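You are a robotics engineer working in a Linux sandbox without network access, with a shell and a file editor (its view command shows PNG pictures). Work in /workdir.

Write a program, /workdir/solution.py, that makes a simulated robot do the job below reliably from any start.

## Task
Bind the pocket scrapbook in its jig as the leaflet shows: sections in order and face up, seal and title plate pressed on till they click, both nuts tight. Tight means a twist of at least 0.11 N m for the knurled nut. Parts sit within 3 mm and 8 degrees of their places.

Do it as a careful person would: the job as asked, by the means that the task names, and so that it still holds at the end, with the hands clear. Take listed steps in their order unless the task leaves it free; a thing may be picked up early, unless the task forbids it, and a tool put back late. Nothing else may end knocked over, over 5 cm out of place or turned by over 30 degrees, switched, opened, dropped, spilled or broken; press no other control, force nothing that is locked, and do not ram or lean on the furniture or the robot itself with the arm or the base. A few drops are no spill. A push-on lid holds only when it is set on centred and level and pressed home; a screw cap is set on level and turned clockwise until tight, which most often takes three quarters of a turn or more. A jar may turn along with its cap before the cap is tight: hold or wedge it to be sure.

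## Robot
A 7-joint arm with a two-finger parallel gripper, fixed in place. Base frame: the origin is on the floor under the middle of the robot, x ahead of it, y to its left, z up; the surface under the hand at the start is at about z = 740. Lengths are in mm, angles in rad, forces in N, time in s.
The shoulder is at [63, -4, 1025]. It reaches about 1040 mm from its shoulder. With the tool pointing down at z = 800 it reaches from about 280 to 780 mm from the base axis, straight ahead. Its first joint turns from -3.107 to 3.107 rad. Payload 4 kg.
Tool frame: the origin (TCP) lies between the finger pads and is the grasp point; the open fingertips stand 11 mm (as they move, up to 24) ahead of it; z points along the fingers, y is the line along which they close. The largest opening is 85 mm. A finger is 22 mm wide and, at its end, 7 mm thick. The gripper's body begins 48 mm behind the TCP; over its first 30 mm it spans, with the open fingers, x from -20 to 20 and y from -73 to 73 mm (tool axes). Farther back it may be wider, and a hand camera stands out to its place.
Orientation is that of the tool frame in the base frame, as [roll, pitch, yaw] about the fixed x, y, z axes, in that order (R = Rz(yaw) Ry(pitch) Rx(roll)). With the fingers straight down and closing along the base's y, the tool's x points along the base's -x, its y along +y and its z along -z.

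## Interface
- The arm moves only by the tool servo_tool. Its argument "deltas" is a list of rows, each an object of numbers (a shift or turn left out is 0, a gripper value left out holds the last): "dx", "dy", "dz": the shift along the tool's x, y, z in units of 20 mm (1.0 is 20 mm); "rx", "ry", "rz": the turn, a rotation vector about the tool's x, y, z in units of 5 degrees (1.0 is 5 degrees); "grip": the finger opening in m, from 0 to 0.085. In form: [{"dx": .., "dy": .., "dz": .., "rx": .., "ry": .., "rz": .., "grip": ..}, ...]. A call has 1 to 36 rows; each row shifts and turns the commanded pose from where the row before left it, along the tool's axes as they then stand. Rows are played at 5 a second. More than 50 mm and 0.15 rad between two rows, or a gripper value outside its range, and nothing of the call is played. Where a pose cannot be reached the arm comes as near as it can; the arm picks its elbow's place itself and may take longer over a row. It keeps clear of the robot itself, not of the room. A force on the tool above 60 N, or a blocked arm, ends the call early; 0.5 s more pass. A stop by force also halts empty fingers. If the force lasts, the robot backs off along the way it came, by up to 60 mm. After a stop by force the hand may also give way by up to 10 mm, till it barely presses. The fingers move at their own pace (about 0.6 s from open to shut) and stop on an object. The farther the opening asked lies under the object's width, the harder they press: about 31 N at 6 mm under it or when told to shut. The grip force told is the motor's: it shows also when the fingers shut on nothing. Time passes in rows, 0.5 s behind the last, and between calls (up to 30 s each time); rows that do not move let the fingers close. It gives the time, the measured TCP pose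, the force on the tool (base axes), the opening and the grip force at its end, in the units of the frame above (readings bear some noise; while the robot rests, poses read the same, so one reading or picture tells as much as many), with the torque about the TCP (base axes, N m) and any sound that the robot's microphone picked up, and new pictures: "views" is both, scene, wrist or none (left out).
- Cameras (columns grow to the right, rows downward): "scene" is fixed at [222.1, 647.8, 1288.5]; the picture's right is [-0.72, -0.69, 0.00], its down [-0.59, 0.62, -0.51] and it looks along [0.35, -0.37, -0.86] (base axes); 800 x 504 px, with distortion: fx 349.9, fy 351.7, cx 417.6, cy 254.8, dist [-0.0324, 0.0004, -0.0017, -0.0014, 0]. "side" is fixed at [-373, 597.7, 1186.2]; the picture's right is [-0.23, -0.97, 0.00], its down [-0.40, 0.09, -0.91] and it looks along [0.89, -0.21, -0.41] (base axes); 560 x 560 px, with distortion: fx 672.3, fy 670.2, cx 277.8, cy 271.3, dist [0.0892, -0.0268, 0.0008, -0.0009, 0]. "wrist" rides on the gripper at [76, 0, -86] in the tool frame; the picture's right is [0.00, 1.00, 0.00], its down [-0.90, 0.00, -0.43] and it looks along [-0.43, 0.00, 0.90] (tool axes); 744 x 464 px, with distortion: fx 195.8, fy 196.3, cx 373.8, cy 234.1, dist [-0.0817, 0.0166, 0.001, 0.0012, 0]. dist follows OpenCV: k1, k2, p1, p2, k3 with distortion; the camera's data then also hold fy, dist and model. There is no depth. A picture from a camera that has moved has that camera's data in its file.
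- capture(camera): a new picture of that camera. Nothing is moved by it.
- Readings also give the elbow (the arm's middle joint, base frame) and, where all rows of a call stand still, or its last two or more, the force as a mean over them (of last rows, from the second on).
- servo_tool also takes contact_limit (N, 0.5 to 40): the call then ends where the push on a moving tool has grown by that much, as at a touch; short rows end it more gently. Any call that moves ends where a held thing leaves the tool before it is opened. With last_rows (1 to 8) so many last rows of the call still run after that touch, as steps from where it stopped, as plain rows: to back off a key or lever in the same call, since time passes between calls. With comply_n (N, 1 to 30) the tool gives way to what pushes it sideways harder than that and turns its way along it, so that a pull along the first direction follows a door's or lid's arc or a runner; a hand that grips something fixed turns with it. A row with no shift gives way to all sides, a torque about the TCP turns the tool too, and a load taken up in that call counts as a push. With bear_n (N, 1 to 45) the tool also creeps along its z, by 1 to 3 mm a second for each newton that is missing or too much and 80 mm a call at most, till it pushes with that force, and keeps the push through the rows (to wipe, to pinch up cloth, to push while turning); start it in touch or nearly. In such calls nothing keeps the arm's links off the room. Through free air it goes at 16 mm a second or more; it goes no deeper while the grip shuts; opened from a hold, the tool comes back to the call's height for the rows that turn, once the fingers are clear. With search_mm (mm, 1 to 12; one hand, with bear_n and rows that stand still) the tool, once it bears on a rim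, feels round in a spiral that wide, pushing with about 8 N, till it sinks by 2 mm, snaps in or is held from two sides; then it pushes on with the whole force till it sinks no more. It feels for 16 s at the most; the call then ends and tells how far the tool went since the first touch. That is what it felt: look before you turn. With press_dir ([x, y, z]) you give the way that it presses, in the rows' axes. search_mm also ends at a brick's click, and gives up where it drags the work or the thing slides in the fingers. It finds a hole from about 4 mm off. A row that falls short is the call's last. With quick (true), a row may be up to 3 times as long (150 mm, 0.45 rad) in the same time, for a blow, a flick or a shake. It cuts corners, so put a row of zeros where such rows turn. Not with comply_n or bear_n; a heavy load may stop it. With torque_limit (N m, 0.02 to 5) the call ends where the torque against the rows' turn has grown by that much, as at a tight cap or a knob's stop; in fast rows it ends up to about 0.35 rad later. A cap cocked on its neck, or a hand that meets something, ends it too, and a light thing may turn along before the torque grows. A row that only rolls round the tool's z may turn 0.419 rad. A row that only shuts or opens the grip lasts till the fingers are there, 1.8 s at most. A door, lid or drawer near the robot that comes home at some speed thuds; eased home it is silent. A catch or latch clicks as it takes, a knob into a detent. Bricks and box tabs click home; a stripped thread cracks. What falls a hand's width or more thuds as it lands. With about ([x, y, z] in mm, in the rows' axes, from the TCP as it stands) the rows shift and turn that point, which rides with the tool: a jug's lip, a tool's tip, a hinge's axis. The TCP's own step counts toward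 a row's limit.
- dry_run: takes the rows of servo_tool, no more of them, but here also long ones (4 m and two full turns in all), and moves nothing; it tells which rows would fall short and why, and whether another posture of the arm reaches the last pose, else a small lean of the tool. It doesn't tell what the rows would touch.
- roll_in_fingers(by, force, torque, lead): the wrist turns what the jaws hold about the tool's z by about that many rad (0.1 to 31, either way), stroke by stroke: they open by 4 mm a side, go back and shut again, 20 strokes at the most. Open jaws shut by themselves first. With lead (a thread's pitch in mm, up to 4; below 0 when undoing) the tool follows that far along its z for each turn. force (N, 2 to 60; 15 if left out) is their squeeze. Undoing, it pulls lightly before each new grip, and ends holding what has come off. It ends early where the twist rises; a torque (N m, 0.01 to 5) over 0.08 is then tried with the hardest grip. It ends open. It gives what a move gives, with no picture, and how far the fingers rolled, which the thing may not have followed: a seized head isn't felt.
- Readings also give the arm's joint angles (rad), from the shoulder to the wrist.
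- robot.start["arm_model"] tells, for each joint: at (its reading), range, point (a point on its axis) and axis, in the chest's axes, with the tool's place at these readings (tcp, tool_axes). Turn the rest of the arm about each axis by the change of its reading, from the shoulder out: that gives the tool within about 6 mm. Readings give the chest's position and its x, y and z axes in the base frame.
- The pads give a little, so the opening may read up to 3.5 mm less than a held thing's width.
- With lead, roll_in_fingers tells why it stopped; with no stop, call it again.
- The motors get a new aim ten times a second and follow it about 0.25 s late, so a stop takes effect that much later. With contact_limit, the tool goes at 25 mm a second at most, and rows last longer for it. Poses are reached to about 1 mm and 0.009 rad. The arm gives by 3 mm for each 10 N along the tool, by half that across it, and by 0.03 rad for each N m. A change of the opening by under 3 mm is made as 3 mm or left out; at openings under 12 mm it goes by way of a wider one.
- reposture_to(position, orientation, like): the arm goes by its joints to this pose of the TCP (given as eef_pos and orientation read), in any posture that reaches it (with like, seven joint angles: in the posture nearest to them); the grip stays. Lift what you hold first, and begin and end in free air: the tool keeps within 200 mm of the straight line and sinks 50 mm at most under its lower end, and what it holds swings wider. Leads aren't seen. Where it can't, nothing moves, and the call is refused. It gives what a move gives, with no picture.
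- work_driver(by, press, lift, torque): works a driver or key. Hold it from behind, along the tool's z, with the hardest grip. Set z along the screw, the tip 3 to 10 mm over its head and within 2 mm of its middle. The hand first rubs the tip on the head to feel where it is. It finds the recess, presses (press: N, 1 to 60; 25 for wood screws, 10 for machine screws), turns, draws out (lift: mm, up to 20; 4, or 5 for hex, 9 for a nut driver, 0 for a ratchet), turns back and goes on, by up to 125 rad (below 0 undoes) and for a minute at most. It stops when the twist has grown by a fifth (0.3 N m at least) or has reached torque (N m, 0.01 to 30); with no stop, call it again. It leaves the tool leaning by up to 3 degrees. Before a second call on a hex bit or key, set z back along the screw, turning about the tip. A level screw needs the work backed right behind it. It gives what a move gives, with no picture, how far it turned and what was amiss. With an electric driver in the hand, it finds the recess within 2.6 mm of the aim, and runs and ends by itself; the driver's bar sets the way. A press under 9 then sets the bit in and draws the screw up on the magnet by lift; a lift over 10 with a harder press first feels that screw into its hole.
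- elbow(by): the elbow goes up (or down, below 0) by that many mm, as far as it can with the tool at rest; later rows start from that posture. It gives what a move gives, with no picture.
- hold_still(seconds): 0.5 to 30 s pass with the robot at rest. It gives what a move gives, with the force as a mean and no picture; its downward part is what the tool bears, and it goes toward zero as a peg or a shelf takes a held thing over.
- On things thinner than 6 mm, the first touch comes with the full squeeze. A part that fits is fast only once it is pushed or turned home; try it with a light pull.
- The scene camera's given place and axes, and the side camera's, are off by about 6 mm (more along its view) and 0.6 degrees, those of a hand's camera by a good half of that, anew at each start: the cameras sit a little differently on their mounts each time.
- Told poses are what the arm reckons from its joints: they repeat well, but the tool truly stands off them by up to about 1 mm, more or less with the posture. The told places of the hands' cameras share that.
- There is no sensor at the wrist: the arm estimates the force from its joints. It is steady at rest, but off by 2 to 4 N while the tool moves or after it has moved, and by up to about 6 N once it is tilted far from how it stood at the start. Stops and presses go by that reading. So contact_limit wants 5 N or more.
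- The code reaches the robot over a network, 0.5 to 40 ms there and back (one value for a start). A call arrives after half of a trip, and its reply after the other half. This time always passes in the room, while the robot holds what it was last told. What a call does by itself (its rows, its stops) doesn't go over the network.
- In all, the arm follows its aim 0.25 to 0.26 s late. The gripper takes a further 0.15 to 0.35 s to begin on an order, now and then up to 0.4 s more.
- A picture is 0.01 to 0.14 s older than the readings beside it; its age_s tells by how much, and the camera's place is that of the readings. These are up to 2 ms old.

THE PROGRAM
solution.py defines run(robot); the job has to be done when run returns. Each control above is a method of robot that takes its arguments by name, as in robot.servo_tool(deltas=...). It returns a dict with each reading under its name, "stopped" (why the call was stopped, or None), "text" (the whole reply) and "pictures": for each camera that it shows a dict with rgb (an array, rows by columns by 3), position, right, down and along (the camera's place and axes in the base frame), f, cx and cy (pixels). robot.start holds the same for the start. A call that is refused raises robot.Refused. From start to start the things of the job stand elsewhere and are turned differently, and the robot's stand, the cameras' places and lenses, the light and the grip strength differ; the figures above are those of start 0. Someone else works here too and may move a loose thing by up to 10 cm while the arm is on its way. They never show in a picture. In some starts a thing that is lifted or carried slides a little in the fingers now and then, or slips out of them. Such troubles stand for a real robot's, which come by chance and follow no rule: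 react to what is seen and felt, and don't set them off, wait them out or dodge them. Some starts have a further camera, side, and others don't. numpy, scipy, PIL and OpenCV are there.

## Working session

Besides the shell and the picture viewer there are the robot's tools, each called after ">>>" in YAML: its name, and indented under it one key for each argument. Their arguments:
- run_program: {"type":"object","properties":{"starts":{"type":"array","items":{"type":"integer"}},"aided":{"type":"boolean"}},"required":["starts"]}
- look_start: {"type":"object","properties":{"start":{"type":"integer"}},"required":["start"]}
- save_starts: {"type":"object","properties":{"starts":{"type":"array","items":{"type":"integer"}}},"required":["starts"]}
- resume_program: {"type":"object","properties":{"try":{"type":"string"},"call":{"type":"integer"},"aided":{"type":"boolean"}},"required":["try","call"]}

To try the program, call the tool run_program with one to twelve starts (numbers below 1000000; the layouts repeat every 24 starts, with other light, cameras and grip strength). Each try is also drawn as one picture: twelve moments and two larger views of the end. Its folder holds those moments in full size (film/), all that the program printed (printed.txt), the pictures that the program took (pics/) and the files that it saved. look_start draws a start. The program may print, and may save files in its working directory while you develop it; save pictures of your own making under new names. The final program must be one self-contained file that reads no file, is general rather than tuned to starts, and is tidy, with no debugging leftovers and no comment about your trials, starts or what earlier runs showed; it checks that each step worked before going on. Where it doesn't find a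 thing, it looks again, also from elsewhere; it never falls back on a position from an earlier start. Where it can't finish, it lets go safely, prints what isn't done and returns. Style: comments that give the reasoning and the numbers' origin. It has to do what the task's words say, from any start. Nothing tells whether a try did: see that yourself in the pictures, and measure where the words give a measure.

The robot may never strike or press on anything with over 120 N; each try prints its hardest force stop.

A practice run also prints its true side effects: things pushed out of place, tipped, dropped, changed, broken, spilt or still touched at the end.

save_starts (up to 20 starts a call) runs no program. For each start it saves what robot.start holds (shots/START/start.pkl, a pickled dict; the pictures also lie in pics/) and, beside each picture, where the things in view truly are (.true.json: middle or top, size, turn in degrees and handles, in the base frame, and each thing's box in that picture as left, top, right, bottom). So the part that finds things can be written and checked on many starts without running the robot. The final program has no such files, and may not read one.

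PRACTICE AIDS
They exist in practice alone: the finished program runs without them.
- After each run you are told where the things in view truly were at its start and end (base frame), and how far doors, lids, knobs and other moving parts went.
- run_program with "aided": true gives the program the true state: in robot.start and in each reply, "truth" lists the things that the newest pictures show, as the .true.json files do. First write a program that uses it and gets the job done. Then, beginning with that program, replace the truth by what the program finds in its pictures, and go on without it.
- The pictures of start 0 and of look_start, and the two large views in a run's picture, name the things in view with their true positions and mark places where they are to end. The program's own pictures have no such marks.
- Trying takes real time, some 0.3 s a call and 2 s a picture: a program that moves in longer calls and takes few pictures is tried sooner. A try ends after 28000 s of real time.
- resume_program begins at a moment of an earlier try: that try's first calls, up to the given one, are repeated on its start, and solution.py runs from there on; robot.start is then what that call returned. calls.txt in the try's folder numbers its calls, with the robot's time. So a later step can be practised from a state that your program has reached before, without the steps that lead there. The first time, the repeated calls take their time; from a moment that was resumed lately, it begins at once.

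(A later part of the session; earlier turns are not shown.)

```bash
cd /workdir; cat src/50_stock.py src/57_grasp.py
```

```text
# ---------------------------------------------------------------- the loose parts on the table

def table_colour(view, jig):
    """The bare table's colour, which stands for the light and the camera's colour cast."""
    rgb, seen, _ = view.plan(Pose(at_height(jig.p, TABLE), jig.R), (380, 170), 2.0)
    rgb = cv2.GaussianBlur(rgb, (0, 0), 1)
    rough = cv2.GaussianBlur(np.abs(cv2.Laplacian(rgb.mean(-1), cv2.CV_32F)), (0, 0), 2)
    high, low = rgb.max(-1), rgb.min(-1)
    return np.median(rgb[seen & (high < 235) & (low > 0.68 * high) & (rough < np.percentile(rough[seen], 40))], 0)


def looks(view, pose, table):
    """What tells the boards apart, and how far this picture can be trusted with it (0 to 1).

    Pale paper burns out in full light, so only the shadiest third of the margin and of the page is used.
    """
    rgb, seen, points = view.plan(pose, (24, 49), 1.0)
    x, y, _ = np.moveaxis(pose.local(points), -1, 0)
    margin, page = seen & (x < -13) & (np.abs(np.abs(y) - 35) > 6), seen & (x > -8)
    if margin.sum() < 150 or page.sum() < 600:
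        return np.zeros(len(LOOKS_SPREAD)), 0.0
    colour = np.log((np.clip(rgb, 0, 255) + 8) / (table + 8)).astype(np.float32)

    def blurred(region, mm):
        mask = np.repeat(region[..., None], 3, -1).astype(np.float32)
        return cv2.GaussianBlur(colour * mask, (0, 0), mm) / (cv2.GaussianBlur(mask, (0, 0), mm) + 1e-6)

    def shadiest(region, mm):
        light = blurred(region, mm).mean(-1)
        return region & (light <= np.percentile(light[region], 35))

    shady_margin, shady_page = shadiest(margin, 2), shadiest(page, 10)
    paper = np.median(colour[shady_margin], 0)
    printing = (colour - blurred(page, 4))[shady_page]
    strength = np.sqrt((printing ** 2).mean()) + 0.002
    ink, hues = printing.mean(1) / strength, (printing[:, ::2] - printing[:, 1:2]) / strength
    features = np.r_[paper[::2] - paper[1], paper.mean(), hues.std(0), ink @ hues / len(ink),
                     (ink ** 3).mean() / (ink.std() + 0.01) ** 3, math.log(strength)]
    white = (rgb[shady_page].min(-1) > 240).mean()
    clipped = np.mean([(rgb[region].max(-1) > 250).mean() for region in (shady_margin, shady_page)])
    near = min(1.0, 200 / np.linalg.norm(view.camera.p - pose.p))
    return features, (1 - white) * (1 - 0.7 * clipped) * near ** 2


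# Each board's looks run from the first row, in shade, to the second, in glare. Columns: the paper's red and blue
# against its green, and its lightness; how much the print varies in red and blue; how these go with its darkness;
# how sparse the print is, and how strong. All but the sparseness stem from logarithms of the colours.
LOOKS = np.array([
    [(0.06, 0.03, -0.26, 0.43, 0.18, -0.07, -0.05, -1.02, -2.29),  # road map
     (0.03, 0.10, 0.47, 0.96, 0.30, -0.23, -0.17, -2.08, -3.33)],
    [(1.06, -0.37, -0.68, 0.72, 0.29, -0.62, 0.24, -0.42, -1.33),  # marbled
     (0.44, -0.11, 0.09, 0.73, 0.38, -0.60, 0.30, -0.82, -2.38)],
    [(-0.26, -0.26, -0.61, 0.58, 0.33, -0.15, 0.24, -1.69, -2.67),  # ledger
     (-0.20, -0.11, 0.33, 1.33, 0.14, -0.81, 0.05, -2.02, -3.23)],
    [(0.23, -1.25, -0.38, 0.13, 0.71, -0.10, 0.51, -1.33, -1.73),  # bus ticket
     (-0.03, -0.08, 0.40, 0.35, 0.47, -0.26, 0.42, -1.44, -2.48)],
    [(0.29, 0.41, -0.78, 0.53, 0.42, 0.10, -0.27, -0.18, -1.76),  # postage
     (0.17, 0.33, 0.34, 0.68, 0.42, 0.51, -0.33, -1.29, -1.90)],
    [(0.12, -0.16, 0.01, 0.08, 0.17, -0.05, 0.13, -3.75, -2.52),  # music
     (0.01, 0.09, 0.38, 0.28, 0.82, -0.22, 0.63, -2.80, -2.00)],
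    [(-0.48, 0.27, -0.39, 0.52, 0.25, 0.42, -0.17, -1.10, -2.00),  # blue patterned
     (-0.30, 0.13, 0.40, 1.21, 0.20, 0.85, -0.12, -1.63, -3.08)],
    [(0.56, -0.92, -0.38, 0.59, 1.26, -0.15, 0.36, -3.59, -1.84),  # moth
     (0.08, -0.20, 0.25, 0.32, 0.61, -0.20, 0.21, -3.68, -2.05)],
    [(0.10, -0.06, -1.06, 0.21, 0.26, -0.05, 0.10, -1.58, -2.54),  # dictionary
     (0.05, 0.05, 0.20, 0.11, 0.12, -0.02, 0.01, -2.17, -3.06)],
    [(0.44, 0.11, -0.12, 0.42, 0.46, -0.12, 0.28, -2.86, -2.40),  # shell
     (0.02, 0.11, 0.44, 0.57, 0.53, -0.49, 0.38, -3.09, -2.84)],
    [(-0.23, -0.10, -1.27, 0.12, 0.23, -0.05, 0.20, -0.85, -1.58),  # front cover
     (-0.20, -0.08, -0.78, 0.21, 0.67, -0.19, 0.55, -1.17, -1.42)],
])
LOOKS_SPREAD = np.array((0.04, 0.05, 0.29, 0.06, 0.08, 0.05, 0.06, 0.51, 0.34))


def misfit(features):
    """For each board, how unlike it these looks are. One stray feature counts for little."""
    offset, span = (features - LOOKS[:, 0]) / LOOKS_SPREAD, (LOOKS[:, 1] - LOOKS[:, 0]) / LOOKS_SPREAD
    glare = np.clip((offset * span).sum(-1) / (span ** 2).sum(-1), -0.15, 1.15)
    return 3 * np.log1p((offset - glare[:, None] * span) ** 2 / 5).sum(-1)


MOST_DOUBT = 25.0  # true sightings stay under 20
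CLEAR_LEAD = 12.0  # of a naming over the next best; good pictures give 15 to 60


class Track:
    """A thing seen on the table, and what all its pictures say."""

    def __init__(self, pose):
        self.pose, self.quality = pose, 0.0
        self.strikes = 0  # close looks and grips that didn't bear it out
        self.failed = []  # tool poses from which it wasn't seen or couldn't be taken
        # Until a picture shows its print, it is a poor likeness of every board.
        self.misfits, self.weight = np.full(len(BOARDS), 1.2), 0.1

    def learn(self, features, weight):
        # The best pictures count far more than the many from afar.
        self.misfits, self.weight = self.misfits + weight ** 2 * misfit(features), self.weight + weight ** 2

    def doubt(self, part):
        doubt = 20 * (1 - self.quality) + 5 * self.strikes
        if part in BOARDS:  # what it is more like some other board counts twice
            doubt += (2 * self.misfits[BOARDS.index(part)] - self.misfits.min()) / self.weight
        return doubt


class Stock:
    """The parts that still lie about. The boards share one list, and are told apart all together."""

    def __init__(self, book, table):
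        self.book, self.table = book, table
        self.layout = book.pose  # where the jig stood at first, which tells where the table is free
        self.boards = []
        self.others = {part: [] for part in (BACK, PLATE, SEAL, STRIP, NUT, TIPPED_NUT)}
        self.last_seen = None  # the last pose of the part in work, if it is no longer where it was laid out
        self.handled = set()  # parts that the jaws have closed on
        self.bare = []  # free points of the table
        self.slots = []  # poses on the racks' rails at which boards were seen
        self.tray = []  # the top of the emblems' tray, once that is seen

    def tracks(self, part):
        return self.others.get(part, self.boards)

    def note(self, view, part, centre, half, rests):
        """Searches a picture for parts of this kind, and returns the tracks of those seen."""
        seen, eye = [], view.camera.p
        aimed_at = [track for track in self.tracks(part) if level_gap(track.pose.p, centre) < 10]
        fits = part.sightings(view, centre, half, rests, [track.pose for track in aimed_at], bool(self.last_seen))
        for fit in part.distinct([fit for fit in fits if self.possible(part, fit.pose, eye)], eye):
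            features, weight = looks(view, fit.pose, self.table) if part in BOARDS else (None, 0.0)

            def same(track):
                contrary = weight and weight * (misfit(features)[track.misfits.argmin()] - misfit(features).min())
                return (level_gap(track.pose.p, fit.pose.p) < min(part.half) and track not in seen
                        and (alike(track.pose, fit.pose, 6, 0.1) or contrary < 4))

            track = next(filter(same, self.tracks(part)), None)
            if track is None:
                track = Track(self.last_seen or self.layout)
                self.tracks(part).append(track)
            if track in aimed_at or fit.quality > track.quality:
                track.pose, track.quality = part.nearest(fit.pose, track.pose), max(track.quality, fit.quality)
            if weight:
                track.learn(features, weight * fit.quality)
            seen.append(track)
        return seen

    def possible(self, part, pose, eye):
        """Only the book is high enough to prop a part up steeply, or far over the racks."""
        propped = self.book.height_at(pose.p, max(part.half)) > 0
        highest, steepest = (JIG_TOP + POST_HEIGHT + 15, 1.3) if propped else (RAILS + 25, 0.45)
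        return TABLE - 5 < pose.p[2] < highest and pose.tilt < steepest and not self.book.explains(part, pose, eye)

    def doubts(self, part):
        """The wanted parts of this kind, and a row of doubts for each: about every track, then about having none."""
        wanted = [board for board in BOARDS if board not in self.book.layers] if part in BOARDS else [part]
        rows = [[track.doubt(p) for track in self.tracks(part)] + [MOST_DOUBT] * len(wanted) for p in wanted]
        return wanted, np.array(rows, ndmin=2)

    def named(self, part):
        """The track of each part of this kind that has one."""
        tracks, (wanted, doubts) = self.tracks(part), self.doubts(part)
        return {p: tracks[column] for p, column in zip(wanted, linear_sum_assignment(doubts)[1]) if column < len(tracks)}

    def unclear(self):
        """The tracks that would get other names, or lose theirs, at little cost."""
        doubts, tracks = self.doubts(BOARDS[0])[1], set()
        rows, columns = linear_sum_assignment(doubts)
        for row, column in zip(rows, columns):
            changed = doubts.copy()
            changed[row, column if column < len(self.boards) else slice(len(self.boards), None)] = 1e3
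            others = linear_sum_assignment(changed)[1]
            if changed[rows, others].sum() - doubts[rows, columns].sum() < CLEAR_LEAD or column >= len(self.boards):
                tracks.update(columns[columns != others], others[columns != others])
        return [track for k, track in enumerate(self.boards) if k in tracks]

    def likeliest(self, part):
        """The form in which the part most likely lies, and its track; None if it has none."""
        found = [(form, track) for form in (part, *part.upset) if (track := self.named(form).get(form))]
        return min(found, key=lambda pair: pair[1].doubt(pair[0]) + 5 * (pair[0] is not part), default=None)

    def lying(self):
        """All parts that are known to lie about, with their tracks."""
        pairs = [*self.named(BOARDS[0]).items(), *((part, t) for part, tracks in self.others.items() for t in tracks)]
        return [(part, track) for part, track in pairs if track.strikes < 2]

    def blocks(self, without):
        """The tops of the racks, the tray and all parts but one track, as poses and half sizes."""
        floors = [(slot.at_height(RACK_FLOOR), (44, 60)) for slot in self.slots]
        rails = [((slot @ Pose((0, y, 0))).at_height(RAILS), (44, 3)) for slot in self.slots for y in (-36, 36)]
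        return floors + rails + self.tray + [(t.pose, part.half) for part, t in self.lying() if t is not without]

    def put(self, part, track, pose):
        track.pose, track.strikes, track.failed = pose, 0, []
        self.tracks(part).append(track)

    def forget(self, part, track):
        self.tracks(part).remove(track)

    def start_over(self, part):
        """Drops the tracks that were given up, so that a new search judges those places afresh."""
        for form in (part, *part.upset):
            self.tracks(form)[:] = [track for track in self.tracks(form) if track.strikes < 2]

    def note_rest(self, part, pose):
        """A part that lies as it was laid out tells where its rails or its tray are."""
        if self.last_seen or pose.tilt > 0.02 or abs(pose.p[2] - part.thick - RAILS) > 1.5:
            return
        if part is PLATE:  # the seal lies beside it, the same way up
            self.others[SEAL] = [Track(pose @ Pose((-64, 0, SEAL.thick - PLATE.thick)))]
            self.tray = [((pose @ Pose((-32, 0, 0))).at_height(TRAY), (50, 23))]
        elif part in BOARDS + [BACK] and all(level_gap(slot.p, pose.p) > 40 for slot in self.slots):
            self.slots.append(Pose.level(pose.p, pose.yaw))

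    def note_bare(self, view):
        """Notes points of the table, between the racks' front and back, with room for a board."""
        plan = Plan(view, at_height(view.camera.p, TABLE), 480, 2.0)
        hue = np.log(cv2.GaussianBlur(np.maximum(plan.rgb, 0), (0, 0), 1.5) + 8) - np.log(self.table + 8)
        bare = plan.seen & (plan.steepness < 0.05) & (np.ptp(hue, axis=-1) < 0.2)
        room = plan.step * cv2.distanceTransform(np.pad(bare, 1).astype(np.uint8), cv2.DIST_L2, 5)[1:-1, 1:-1]
        # A wall beyond the table's rim is as plain as the table, but doesn't join up with what lies round the racks.
        patches = cv2.connectedComponents((room > 3).astype(np.uint8))[1]
        table_top = np.isin(patches, patches[(room > 3) & (np.abs(self.layout.local(plan.points)[..., 0]) < 330)])
        points = plan.points[::10, ::10][(table_top & (room > 64))[::10, ::10]]
        self.bare += [point for point in points if np.all(np.abs(self.layout.local(point)[:2]) < (560, 130))]


# ---------------------------------------------------------------- choosing a grasp

FINGER_HALF = 11.0
PITCHES = either_way(3, 6, *range(10, 51, 5))
LEAST_COVER = 1.2  # mm of a part's edge that the pads need
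# What is known to be free, in the jig's frame: the racks end about 330 mm to either side, the table some way
# beyond, and the leaflet leans back from about 170 mm behind the jig.
FREE_SIDE, FREE_BACK = 410.0, 170.0


@functools.cache
def hand_points(opening):
    """Points all over the hand, a few mm apart, in the tool frame: gripper, camera housing and wrist."""
    wrist = np.array([48 * heading(k * math.pi / 4) + z * UP for k in range(8) for z in (-110, -310)])
    hulls = hand_hulls(opening) + [box_corners((50, 100), (-25, 25), (-75, -130)), wrist]
    points = np.vstack([(hull[:, None] * share + hull * (1 - share)).reshape(-1, 3)
                        for hull in hulls for share in np.linspace(0, 0.5, 5)])
    return np.vstack([*hulls, points[np.unique(np.round(points / 4), axis=0, return_index=True)[1]]])


@functools.cache
def tip_points(opening):
    across = np.array([0, 4, 7.5]) + opening / 2
    return box_corners(np.linspace(-FINGER_HALF, FINGER_HALF, 7), np.r_[across, -across], (fingertip(opening),))


class Relief:
    """A map of the heights round a point: all that is known to lie there but one track, widened by a cell."""

    CELL, CELLS = 1.5, 170

    def __init__(self, stock, centre, without=None):
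        steps = np.arange(-self.CELLS, self.CELLS + 1) * self.CELL
        points = box_corners(steps + centre[0], steps + centre[1], (JIG_TOP,))
        tops = [stock.book.height_at(points)]
        tops += [box_height(pose, half, points) for pose, half in stock.blocks(without) if level_gap(pose.p, centre) < 300]
        self.heights = cv2.dilate(np.maximum(np.max(tops, 0), TABLE).reshape(len(steps), -1), np.ones((3, 3)))
        self.corner = points[0, :2]

    def at(self, points):
        cells = np.clip(np.round((points[..., :2] - self.corner) / self.CELL).astype(int), 0, 2 * self.CELLS)
        return self.heights[cells[..., 0], cells[..., 1]]

    def depth(self, points):
        """How deep (mm) the deepest of these points lies in something; below 0 if all are clear."""
        return (self.at(points) - points[..., 2]).max()

    def settled(self, part, pose):
        """The pose that a part sinks to: on the plane, lowest at its middle, that clears all under it."""
        under = pose(part.underside(2.5))
        rows = np.c_[np.ones(len(under)), under[:, :2] - pose.p[:2]]
        z, *slope = linprog((1, 0, 0), -rows, -self.at(under), bounds=(None, None)).x
        lean = unit(np.array([slope[1], -slope[0], 0])) * math.atan(math.hypot(*slope))
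        sunk = Pose(at_height(pose.p, z + part.thick), turn(lean) @ turn(UP * pose.yaw))
        return sunk if sunk.p[2] < pose.p[2] + 2 else pose

    def slide(self, part, pose, way):
        """The poses that a part takes every 5 mm as it is drawn this way, up to where it would bump into something."""
        pose = self.settled(part, pose)
        for _ in range(30):
            under, after = pose(part.underside(2.5)), self.settled(part, pose.shifted(5 * way))
            bumps = (self.at(under + 7 * way) > np.maximum(self.at(under), under[:, 2]) + 2).any()
            if bumps or after.p[2] > pose.p[2] + 0.3:
                return
            yield (pose := after)


class Grasp:
    """A way to hold a part. tool is the tool's pose in the part's frame.

    A pitch (about the line on which the jaws close) or a roll leans the hand back toward the robot, for parts
    that an upright hand can't reach, or away from what a part leans on.
    """

    def __init__(self, part, side, pitch, roll, shift, slack):
        pitched = downward(side) @ turn((0, math.radians(pitch), 0))
        R = pitched @ turn((math.radians(roll), 0, 0))
        higher, corner = part.width / 2 * abs(R[2, 1]), FINGER_HALF * abs(pitched[2, 0])
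        depth = max(part.thick - part.tips, higher + 4 - part.stands)
        # Leaning fingers meet the part with their lowest corner, so they go on till that is at its middle.
        tip = np.array([*part.grip_at, -depth]) + shift * heading(side) + FINGER_HALF * at_height(pitched[:, 2], 0)
        self.part, self.side = part, side
        self.width = part.width * math.cos(math.radians(roll))
        self.opening = min(round(self.width + 2 * slack), 85)
        self.tool = Pose(tip - R[:, 2] * fingertip(self.width), R)
        self.way_out = UP - 0.5 * at_height(pitched[:, 2], 0) + math.tan(math.radians(roll)) * pitched[:, 1]
        self.cover = part.stands + depth - higher + 0.75 * corner  # how much of the edge the higher pad has
        self.stroke = part.stands + depth + higher + corner  # from where the lower one clears the part
        self.room = 0.0  # under the fingertips, once they are shut
        self.upright = abs(pitch) <= part.most_pitch and abs(roll) <= part.most_roll and abs(shift) <= part.most_shift

    def over(self, pose, height=0.0, back=0.0):
        """The tool's pose on its way in to a part at pose; back draws the camera more nearly over the part."""
        return pose @ self.tool.shifted(height * self.way_out - back * self.upright * heading(self.side))

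    def way_in(self, pose):
        far = ((80, 64), (50, 26)) if self.part.small else ((75, 35), (50, 17))
        return [self.over(pose, *place) for place in far] + [self.over(pose, height) for height in (30, 18, 10, 4, 0)]

    def keep_clear(self, pose, relief):
        """Takes the part higher up where the fingertips would meet something."""
        tips = self.over(pose)(np.vstack([tip_points(self.opening), tip_points(round(self.width))]))
        room = -relief.depth(tips)
        if self.part.small:  # whatever it lies on is likely to be wider
            room = min(room, pose.local(tips)[:, 2].min() + self.part.thick)
        lift = max(0.5 - room, 0.0)
        self.tool, self.cover, self.room = self.tool.shifted(lift * UP), self.cover - lift, room + lift

    def spin_for(self, seat):
        """The seat, turned as the part allows, that suits the wrist best; None if the hand can't get there."""
        seats = [seat.spun(spin) for spin in self.part.spins]
        seats = [s for s in seats if self.upright and in_reach(self.over(s)) and in_reach(self.over(s, 50))]
        return min(seats, key=lambda s: abs(stance(self.over(s))[0]), default=None)


def crowding(tools, opening, point, stock):
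    """How far (mm) the hand stands out of the space known to be free, when it works at this point."""
    points, at = hand_points(opening), stock.layout.local(point)
    hand = np.vstack([stock.layout.local(tool(points)) for tool in tools])
    height = hand[:, 2] + JIG_TOP - TABLE
    beside = np.abs(hand[:, 0]).max() - max(FREE_SIDE, abs(at[0]) + 25)
    behind = (hand[:, 1] - 0.5 * height).max() - max(FREE_BACK, at[1] + 15)
    low = RAILS + 15 - TABLE - height[np.tile(points[:, 2] < -40, len(tools))].min()  # the body over the racks
    return max(beside, 0) + max(behind, 0) + 10 * max(low, 0)


def choose_grasp(part, pose, stock, relief, failed=(), most=150.0):
    """The easiest grasp on a part at pose, best one that can take it straight to the book; None if there is none.

    Costs are in degrees of pitch, up to most. failed holds tool poses that came to nothing; their like is avoided.
    """
    rolls = [roll for roll in part.rolls if abs(roll) <= part.most_level_roll + math.degrees(pose.tilt)]
    choices = [(abs(pitch) + 3 * abs(roll) + shift ** 2 / 100 + 3 * (part.slack - slack), side, pitch, roll, shift, slack)
               for side, pitch, roll, shift, slack
               in itertools.product(part.sides, PITCHES, rolls, part.shifts, (part.slack, 2.5))]
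    chosen, least = None, most
    for cost, *choice in sorted(choices):
        if cost >= least:
            break
        grasp = Grasp(part, *choice)
        if not in_reach(grasp.over(pose)):
            continue
        grasp.keep_clear(pose, relief)
        tool = grasp.over(pose)
        if grasp.cover < LEAST_COVER + 0.5 or not in_reach(grasp.over(pose, 25)):
            continue
        cost += abs(stance(tool)[0]) + 15 * max(3.8 - grasp.cover, 0)
        cost += 25 * (grasp.spin_for(stock.book.seat(part)) is None)  # it would have to be set down and taken again
        for other in failed:  # with the hand turned half round, the fingers come to the same places
            apart = level_gap(tool.p, other.p) / 20 + np.linalg.norm(np.cross(tool.R[:, 1:].T, other.R[:, 1:].T))
            cost += ramp(apart, 1, 0) * (20 + 5 * tool.R[:, 0] @ other.R[:, 0])
        if cost >= least:
            continue
        way = grasp.way_in(pose)
        cost += crowding([way[0], way[-1]], grasp.opening, pose.p, stock)
        if cost < least and relief.depth(np.vstack([step(hand_points(grasp.opening)) for step in way])) < 0.5:
            chosen, least = grasp, cost
    return chosen
```

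```bash
cd /workdir; sed -n 262,275p src/60_job.py; cat src/10_camera.py src/15_search.py | head -430
```

```text
    def holding(self):
        return self.grasp is not None and self.arm.opening > self.grasp.width - 6

    def check_hold(self, view, first=False):
        """Sees how the part sits in the fingers. True if it has slid along them or turned between them."""
        arm, part = self.arm, self.grasp.part
        if not self.holding():
            raise Setback(f"the {part.name} has left the fingers")
        before = arm.pose @ self.seen
        steady = part.fit([view], before, JUST_GRIPPED if first else UNMOVED, NEARBY[not first:])
        moved = part.in_jaws(view, before, self.grasp.side)
        fit = moved if moved.support > steady.support + 0.15 else steady
        if fit.support < 0.4:
# ---------------------------------------------------------------- geometry

UP = np.array([0.0, 0.0, 1.0])


def heading(angle):
    """Level unit vector at this angle from the base's x."""
    return np.array([math.cos(angle), math.sin(angle), 0.0])


def bearing(vector):
    return math.atan2(vector[1], vector[0])


def wrap(angle):
    return (angle + math.pi) % (2 * math.pi) - math.pi


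def turn(rotation_vector):
    return cv2.Rodrigues(np.asarray(rotation_vector, float))[0]


def turn_vector(matrix):
    return Rotation.from_matrix(matrix).as_rotvec()


def unit(vectors):
    return vectors / (np.linalg.norm(vectors, axis=-1, keepdims=True) + 1e-12)


def at_height(point, z):
    return np.array([point[0], point[1], z], float)


def level_gap(a, b):
    return math.hypot(a[0] - b[0], a[1] - b[1])


def ramp(value, bad, good):
    return float(np.clip((value - bad) / (good - bad), 0, 1))


class Pose:
    """A frame: origin p (mm) and axes R (columns). pose(points) gives its points in the parent frame."""

    def __init__(self, p, R=np.eye(3)):
        self.p, self.R = np.array(p, float), np.array(R, float)

    @staticmethod
    def level(p, yaw):
        return Pose(p, turn(UP * yaw))

    def __call__(self, points):
        return np.asarray(points, float) @ self.R.T + self.p

    def __matmul__(self, other):
        return Pose(self(other.p), self.R @ other.R)

    def local(self, points):
        return (np.asarray(points, float) - self.p) @ self.R

    def inverse(self):
        return Pose(-self.p @ self.R, self.R.T)

    def shifted(self, by):
        return Pose(self.p + by, self.R)

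    def at_height(self, z):
        return Pose(at_height(self.p, z), self.R)

    def along_sight(self, eye, z):
        """Slid along the line from eye to height z: one picture tells a direction much better than a distance."""
        return self.shifted((self.p - eye) * (z - self.p[2]) / (self.p[2] - eye[2]))

    def nudged(self, six):
        """Shifted by six[:3] and turned about its own origin by six[3:], both in the parent's axes."""
        return Pose(self.p + six[:3], turn(six[3:]) @ self.R)

    def spun(self, angle):
        return Pose(self.p, self.R @ turn(UP * angle))

    @property
    def yaw(self):
        return bearing(self.R[:, 0])

    @property
    def tilt(self):
        return math.acos(min(1.0, abs(self.R[2, 2])))


def alike(a, b, mm, rad):
    return np.linalg.norm(a.p - b.p) < mm and np.linalg.norm(turn_vector(a.R.T @ b.R)) < rad


# ---------------------------------------------------------------- pictures

def fingertip(opening):
    """How far the fingertips stand ahead of the TCP; felt by touching the table at these openings."""
    return float(np.interp(opening, [0, 16, 28, 40, 54, 66, 85], [24.0, 24.3, 23.9, 22.8, 20.6, 17.4, 11.0]))


def box_corners(xs, ys, zs):
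    return np.stack(np.meshgrid(xs, ys, zs, indexing="ij"), -1).reshape(-1, 3).astype(float)


def box_height(pose, half, points):
    """The height of a box's top face, which lies at pose, over or under each point; 0 beside it."""
    heights = points[:, 2] - pose.local(points)[:, 2] / max(pose.R[2, 2], 0.1)
    return heights * (np.abs(pose.local(np.c_[points[:, :2], heights])[:, :2]) < half).all(1)


def hand_hulls(opening):
    """Convex pieces that cover the gripper, in the tool frame: body, then pad, back and links of each finger."""
    tip, half = fingertip(opening), opening / 2
    hulls = [np.vstack([box_corners((-16, 16), (-35, 35), (-49,)), box_corners((-38, 38), (-45, 45), (-75, -100))])]
    for side in (-1, 1):
        def span(x, inner, outer, *zs):
            return box_corners((-x, x), (side * inner, side * outer), zs)

        knuckle = span(14, half + 6, half + 16, tip - 38)
        hulls += [span(11, half, half + 7.5, tip, tip - 38), np.vstack([span(8, half + 6, half + 10, tip - 8), knuckle]),
                  np.vstack([knuckle, span(19, half + 5, half + 22, tip - 50), span(20, 8, 64 + half / 4, -62, -90)])]
    return hulls


class View:
    """One picture and its camera. mount is the found error of the hand camera's told pose, in its own axes."""

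    def __init__(self, picture, mount=np.zeros(6), tool=None, opening=0.0):
        self.rgb = np.asarray(picture["rgb"], np.float32)
        u, _, vt = np.linalg.svd(np.array([picture["right"], picture["down"], picture["along"]], float).T)
        self.told = Pose(picture["position"], u @ vt)
        self.focal = np.array([picture["f"], picture.get("fy", picture["f"])], float)
        self.middle = np.array([picture["cx"], picture["cy"]], float)
        self.dist = np.array(picture.get("dist", np.zeros(5)), float)
        self.tool, self.opening = tool, opening
        self.remount(mount)
        self.clear = np.ones(self.rgb.shape[:2], np.uint8)
        if tool is not None:
            for hull in hand_hulls(opening):
                self.blank(tool(hull))

    def remount(self, mount):
        self.camera = self.told @ Pose(mount[:3], turn(mount[3:]))

    def recoloured(self, rgb):
        other = copy.copy(self)
        other.rgb = np.asarray(rgb, np.float32)
        return other

    def through_lens(self, rays):
        """The pixels for these slopes (right, down) of the line of sight."""
        x, y = rays[..., 0], rays[..., 1]
        r2 = np.minimum(x * x + y * y, 9.0)  # the lens polynomial means nothing far outside the picture
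        k1, k2, p1, p2, k3 = self.dist
        gain = 1 + r2 * (k1 + r2 * (k2 + r2 * k3))
        return self.middle + self.focal * np.stack([x * gain + 2 * p1 * x * y + p2 * (r2 + 2 * x * x),
                                                    y * gain + p1 * (r2 + 2 * y * y) + 2 * p2 * x * y], -1)

    def project(self, points):
        local = self.camera.local(points)
        depth = local[..., 2:]
        return np.where(depth > 1.0, self.through_lens(local[..., :2] / np.maximum(depth, 1.0)), -1e4)

    def blank(self, hull, margin=2):
        """Leaves out the part of the picture that a convex body covers."""
        local = self.camera.local(hull)
        ring = cv2.convexHull((local[:, :2] / np.maximum(local[:, 2:], 8.0)).astype(np.float32))
        # Points between the corners follow the bend that the wide lens gives a straight edge.
        rays = ring + (np.roll(ring, -1, 0) - ring) * np.linspace(0, 1, 20)[:, None]
        outline = [self.through_lens(rays.reshape(-1, 2)).round().astype(np.int32)]
        cv2.fillPoly(self.clear, outline, 0)
        cv2.polylines(self.clear, outline, True, 0, 2 * margin)

    def sample(self, pixels):
        """Colours at these pixels, and whether each lies in the picture and clear of the hand."""
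        grid = pixels.reshape(pixels.shape[0], -1, 2).astype(np.float32)
        colours = cv2.remap(self.rgb, grid, None, cv2.INTER_CUBIC, borderMode=cv2.BORDER_REPLICATE)
        seen = cv2.remap(self.clear, grid, None, cv2.INTER_NEAREST) > 0
        return colours.reshape(pixels.shape[:-1] + (3,)), seen.reshape(pixels.shape[:-1])

    def colours(self, pose, outline):
        """The colours in sight along an outline, lifted off zero so that ratios hold in deep shade."""
        colours, seen = self.sample(self.project(pose(outline.points.reshape(-1, 3))))
        return np.maximum(colours[seen], 0) + 8 if seen.any() else np.ones((1, 3))

    def plan(self, pose, half, step):
        """The picture redrawn on a plane: rows run along the pose's y, columns along its x."""
        xs, ys = (np.arange(-round(h / step), round(h / step) + 1) * step for h in half)
        points = pose(np.stack(np.broadcast_arrays(xs[None, :], ys[:, None], 0.0), -1))
        return self.sample(self.project(points)) + (points,)


# ---------------------------------------------------------------- fitting outlines to pictures

SAMPLES = 6  # per piece of an outline; their mean profile evens out grain and printed patterns


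class Outline:
    """Short pieces of a thing's edges in its own frame.

    points, out (away from the thing) and along are pieces x SAMPLES x 3. sign is +1 where the outside is the
    brighter side, -1 where it is the darker, 0 where that isn't known.
    """

    def __init__(self, points, out, along, sign=0, weight=1.0):
        self.points = np.asarray(points, float)
        self.out, self.along = (np.broadcast_to(v, self.points.shape) for v in (out, along))
        self.sign, self.weight = (np.broadcast_to(v, len(self.points)).astype(float) for v in (sign, weight))

    def __add__(self, other):
        return Outline(*(np.concatenate([getattr(self, name), getattr(other, name)])
                         for name in ("points", "out", "along", "sign", "weight")))

    def only(self, keep):
        return Outline(self.points[keep], self.out[keep], self.along[keep], self.sign[keep], self.weight[keep])

    def moved(self, by, trust=1.0):
        return Outline(self.points + by, self.out, self.along, self.sign, self.weight * trust)

    def facing(self, eye):
        """Tangent of the angle under which the wall below each piece is seen; below 0 the wall is hidden."""
        sight = eye - self.points.mean(1)
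        return (sight * self.out.mean(1)).sum(1) / np.maximum(sight[:, 2], 1.0)

    def upper_rim(self, eye):
        """A wall in view adds its foot as a second edge close by, so its rim is trusted less."""
        return Outline(self.points, self.out, self.along, self.sign,
                       self.weight * np.where(self.facing(eye) > 0.03, 0.3, 1.0))

    def silhouette(self, eye, height):
        """The outer edge of a body of one colour: the foot of walls in view, the rim of the others."""
        drop = np.where(self.facing(eye) > 0, height, 0.0)[:, None, None] * UP
        return Outline(self.points - drop, self.out, self.along, self.sign, self.weight)


def joined(outlines):
    first, *others = outlines
    return sum(others, first)


def spread(pieces):
    return ((np.arange(pieces * SAMPLES) + 0.5) / (pieces * SAMPLES)).reshape(pieces, SAMPLES, 1)


def line(start, end, out, piece=10.0, **kind):
    start, end = np.asarray(start, float), np.asarray(end, float)
    pieces = max(1, round(np.linalg.norm(end - start) / piece))
    return Outline(start + spread(pieces) * (end - start), out, unit(end - start), **kind)


def polygon(corners, z=0.0, trim=1.5, piece=10.0, **kind):
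    """Sides of a polygon, each cut short by trim at its corners, which blur rounds off."""
    corners = np.array([at_height(c, z) for c in corners])
    following = np.roll(corners, -1, 0)
    sense = np.sign(np.cross(corners, following)[:, 2].sum())
    return joined(line(a + unit(b - a) * trim, b - unit(b - a) * trim, sense * np.cross(unit(b - a), UP), piece, **kind)
                  for a, b in zip(corners, following))


def rectangle(half, **kind):
    x, y = half
    return polygon([(x, -y), (x, y), (-x, y), (-x, -y)], **kind)


def circle(centre, radius, pieces=8, **kind):
    angles = spread(pieces)[..., 0] * 2 * math.pi
    out = np.stack([np.cos(angles), np.sin(angles), 0 * angles], -1)
    return Outline(np.asarray(centre, float) + radius * out, out, np.cross(UP, out), **kind)


def rod(eye, foot, low, high, radius, **kind):
    """The two silhouette lines of an upright rod."""
    foot = np.asarray(foot, float)
    sight = at_height(eye - foot, 0.0)
    side = unit(np.cross(UP, sight))
    left, right = (line(foot + s * radius * side + low * UP, foot + s * radius * side + high * UP, s * side, **kind)
                   for s in (-1, 1))
    return left + right


class Edges:
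    """Where a picture shows the pieces of an outline, looked for within reach pixels of a supposed pose."""

    def __init__(self, view, outline, pose, reach):
        world = pose(outline.points)
        pixels = view.project(world)
        along = unit(view.project(world + 0.5 * outline.along @ pose.R.T) - pixels)
        normal = along[..., ::-1] * [1, -1]
        outward = view.project(world + 0.5 * outline.out @ pose.R.T) - pixels
        normal = normal * np.where((normal * outward).sum(-1, keepdims=True) < 0, -1, 1)
        steps = np.arange(-reach - 1.0, reach + 1.01, 0.25)
        colours, seen = view.sample(pixels[:, :, None] + normal[:, :, None] * steps[:, None])
        profile = colours.mean(1)
        # The step over 1.5 pixels, relative to the brightness there, so that shade and full light count alike.
        step = (profile[:, 6:] - profile[:, :-6]) / (profile.mean((1, 2)) + 40)[:, None, None]
        strength = np.sqrt((step ** 2).mean(-1))
        strength[step.mean(-1) * outline.sign[:, None] < 0] = 0
        offsets, inner = steps[4:-4], strength[:, 1:-1]
        peak = (inner >= strength[:, :-2]) & (inner > strength[:, 2:])
        best = (peak * inner * np.exp(-(offsets / reach) ** 2)).argmax(1)
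        rows = np.arange(len(best))
        before, top, after = (strength[rows, best + k] for k in range(3))
        offset = offsets[best] + 0.125 * (before - after) / np.minimum(before - 2 * top + after, -1e-6)
        visible = seen[:, :, len(steps) // 2 - 4:len(steps) // 2 + 5].all((1, 2)) & seen[rows, :, best + 4].all(1)
        found = visible & peak[rows, best] & (top > 0.025)
        self.view, self.outline, self.found, self.visible = view, outline, found, visible
        self.points, self.normal = outline.points[found], normal[found]
        self.target = (pixels * normal).sum(-1).mean(1)[found] + offset[found]
        self.weight = (outline.weight * np.minimum(top / 0.12, 1.0))[found]

    def errors(self, pose):
        return (self.view.project(pose(self.points)) * self.normal).sum(-1).mean(1) - self.target


EDGE_NOISE = 0.35  # pixels; the scatter of a piece about a good fit


class Fit:
    """The pose of a thing from its outline in one or more views.

    shape(eye) gives the outline as seen from eye (in the thing's frame). The guess holds the result with the
    spreads in sigma (mm, rad; its own axes). Where mount is given, the hand camera's mount is refined too.
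    support is the share of the pieces in sight that lie on an edge; shown is the share in sight.
    """

    def __init__(self, views, shape, guess, sigma, reaches=(5, 3, 2, 1.5), mount=None):
        sigma = np.array(sigma if mount is None else (*sigma, *MOUNT_SIGMA), float)
        state = np.zeros(6) if mount is None else np.r_[np.zeros(6), mount]

        def pose_at(values):
            if mount is not None:
                for view in views:
                    view.remount(values[6:])
            return guess @ Pose(values[:3], turn(values[3:6]))

        def errors_at(values):
            pose = pose_at(values)
            return np.concatenate([e.errors(pose) for e in edges])

        probe = np.tile([1e-2] * 3 + [1e-4] * 3, len(state) // 6)
        for reach in reaches:
            pose = pose_at(state)
            edges = [Edges(view, shape(pose.local(view.camera.p)), pose, reach) for view in views]
            weight = np.concatenate([e.weight for e in edges])
            errors = errors_at(state)
            slopes = np.stack([errors_at(state + d) - errors for d in np.diag(probe)], 1) / probe
            change = np.zeros(len(state))
            for width in np.geomspace(reach, max(reach / 4, 0.5), 6):  # stray edges lose their say step by step
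                trust = weight / (1 + ((errors + slopes @ change) / width) ** 2) ** 2 / EDGE_NOISE ** 2
                normal = slopes.T @ (slopes * trust[:, None]) + np.diag(sigma ** -2)
                change = -np.linalg.solve(normal, slopes.T @ (trust * errors) + state / sigma ** 2)
            state = state + change
        self.pose, self.mount, self.edges = pose_at(state), state[6:], edges
        in_sight = sum((e.outline.weight * e.visible).sum() for e in edges)
        self.support = (weight * np.exp(-(errors_at(state) / 0.9) ** 2)).sum() / max(in_sight, 1e-6)
        self.shown = in_sight / sum(e.outline.weight.sum() for e in edges)


# The hand camera is told to be off by about 3.5 mm (more along its view) and 0.35 degrees.
MOUNT_SIGMA = (5.0, 5.0, 10.0, 0.01, 0.01, 0.01)


# ---------------------------------------------------------------- searching pictures

class Plan:
    """A picture redrawn from above on a level plane, to be searched for outlines."""

    def __init__(self, view, centre, half, step):
        self.view, self.step = view, step
        self.rgb, self.seen, self.points = view.plan(Pose(centre), (half, half), step)
        # Very flat lines of sight smear the picture beyond use.
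        sight = view.camera.p - self.points
        self.seen &= sight[..., 2] > 0.42 * np.linalg.norm(sight, axis=-1)
        smooth = cv2.GaussianBlur(self.rgb, (0, 0), 0.7)
        level = smooth.mean(-1, keepdims=True) + 40
        gx, gy = (cv2.Sobel(smooth, cv2.CV_32F, dx, 1 - dx) / 8 / level for dx in (1, 0))
        self.steepness = np.sqrt((gx * gx + gy * gy).mean(-1))
        # An edge's direction as a doubled angle is the same for either sense of the step, and sums to
        # nothing over a pattern. Its length nears 1 for a clear edge, however strong.
        scale = self.seen / (self.steepness ** 2 + 0.025 ** 2)
        self.field = [cv2.GaussianBlur((part.mean(-1) * scale).astype(np.float32), (0, 0), 0.6)
                      for part in (gx * gx - gy * gy, 2 * gx * gy)]

    def scores(self, outline, yaw):
        """For each place, the mean agreement of the edges there with the outline at this yaw (1 at best)."""
        R = turn(UP * yaw)
        points = outline.points.reshape(-1, 3) @ R.T
        angle = np.arctan2(*(outline.out.reshape(-1, 3) @ R.T)[:, 1::-1].T)
        weight = np.repeat(outline.weight, SAMPLES) / outline.weight.sum() / SAMPLES
        cells = np.round(points[:, 1::-1] / self.step).astype(int)
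        half = np.abs(cells).max(0)
        total = 0
        for part, wave in zip(self.field, (np.cos, np.sin)):
            kernel = np.zeros(2 * half + 1, np.float32)
            np.add.at(kernel, tuple((cells + half).T), weight * wave(2 * angle))
            total = total + cv2.filter2D(part, -1, kernel, borderType=cv2.BORDER_CONSTANT)
        return total

    def score(self, outline, pose):
        return self.scores(outline, pose.yaw).flat[np.linalg.norm(self.points - pose.p, axis=-1).argmin()]

    def matches(self, outline, yaws, least, apart, most=12):
        """The best places and yaws for a flat outline, at least apart mm from each other."""
        best, which = np.full(self.seen.shape, -1.0, np.float32), np.zeros(self.seen.shape)
        for yaw in yaws:
            scores = self.scores(outline, yaw)
            which[scores > best] = yaw
            best = np.maximum(best, scores)
        found = []
        while len(found) < most and best.max() > least:
            cell = np.unravel_index(best.argmax(), best.shape)
            found.append(Pose.level(self.points[cell], which[cell]))
            cv2.circle(best, (int(cell[1]), int(cell[0])), round(apart / self.step), -1.0, -1)
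        return found


def half_turn(step_degrees):
    return np.radians(np.arange(0, 180, step_degrees))
```

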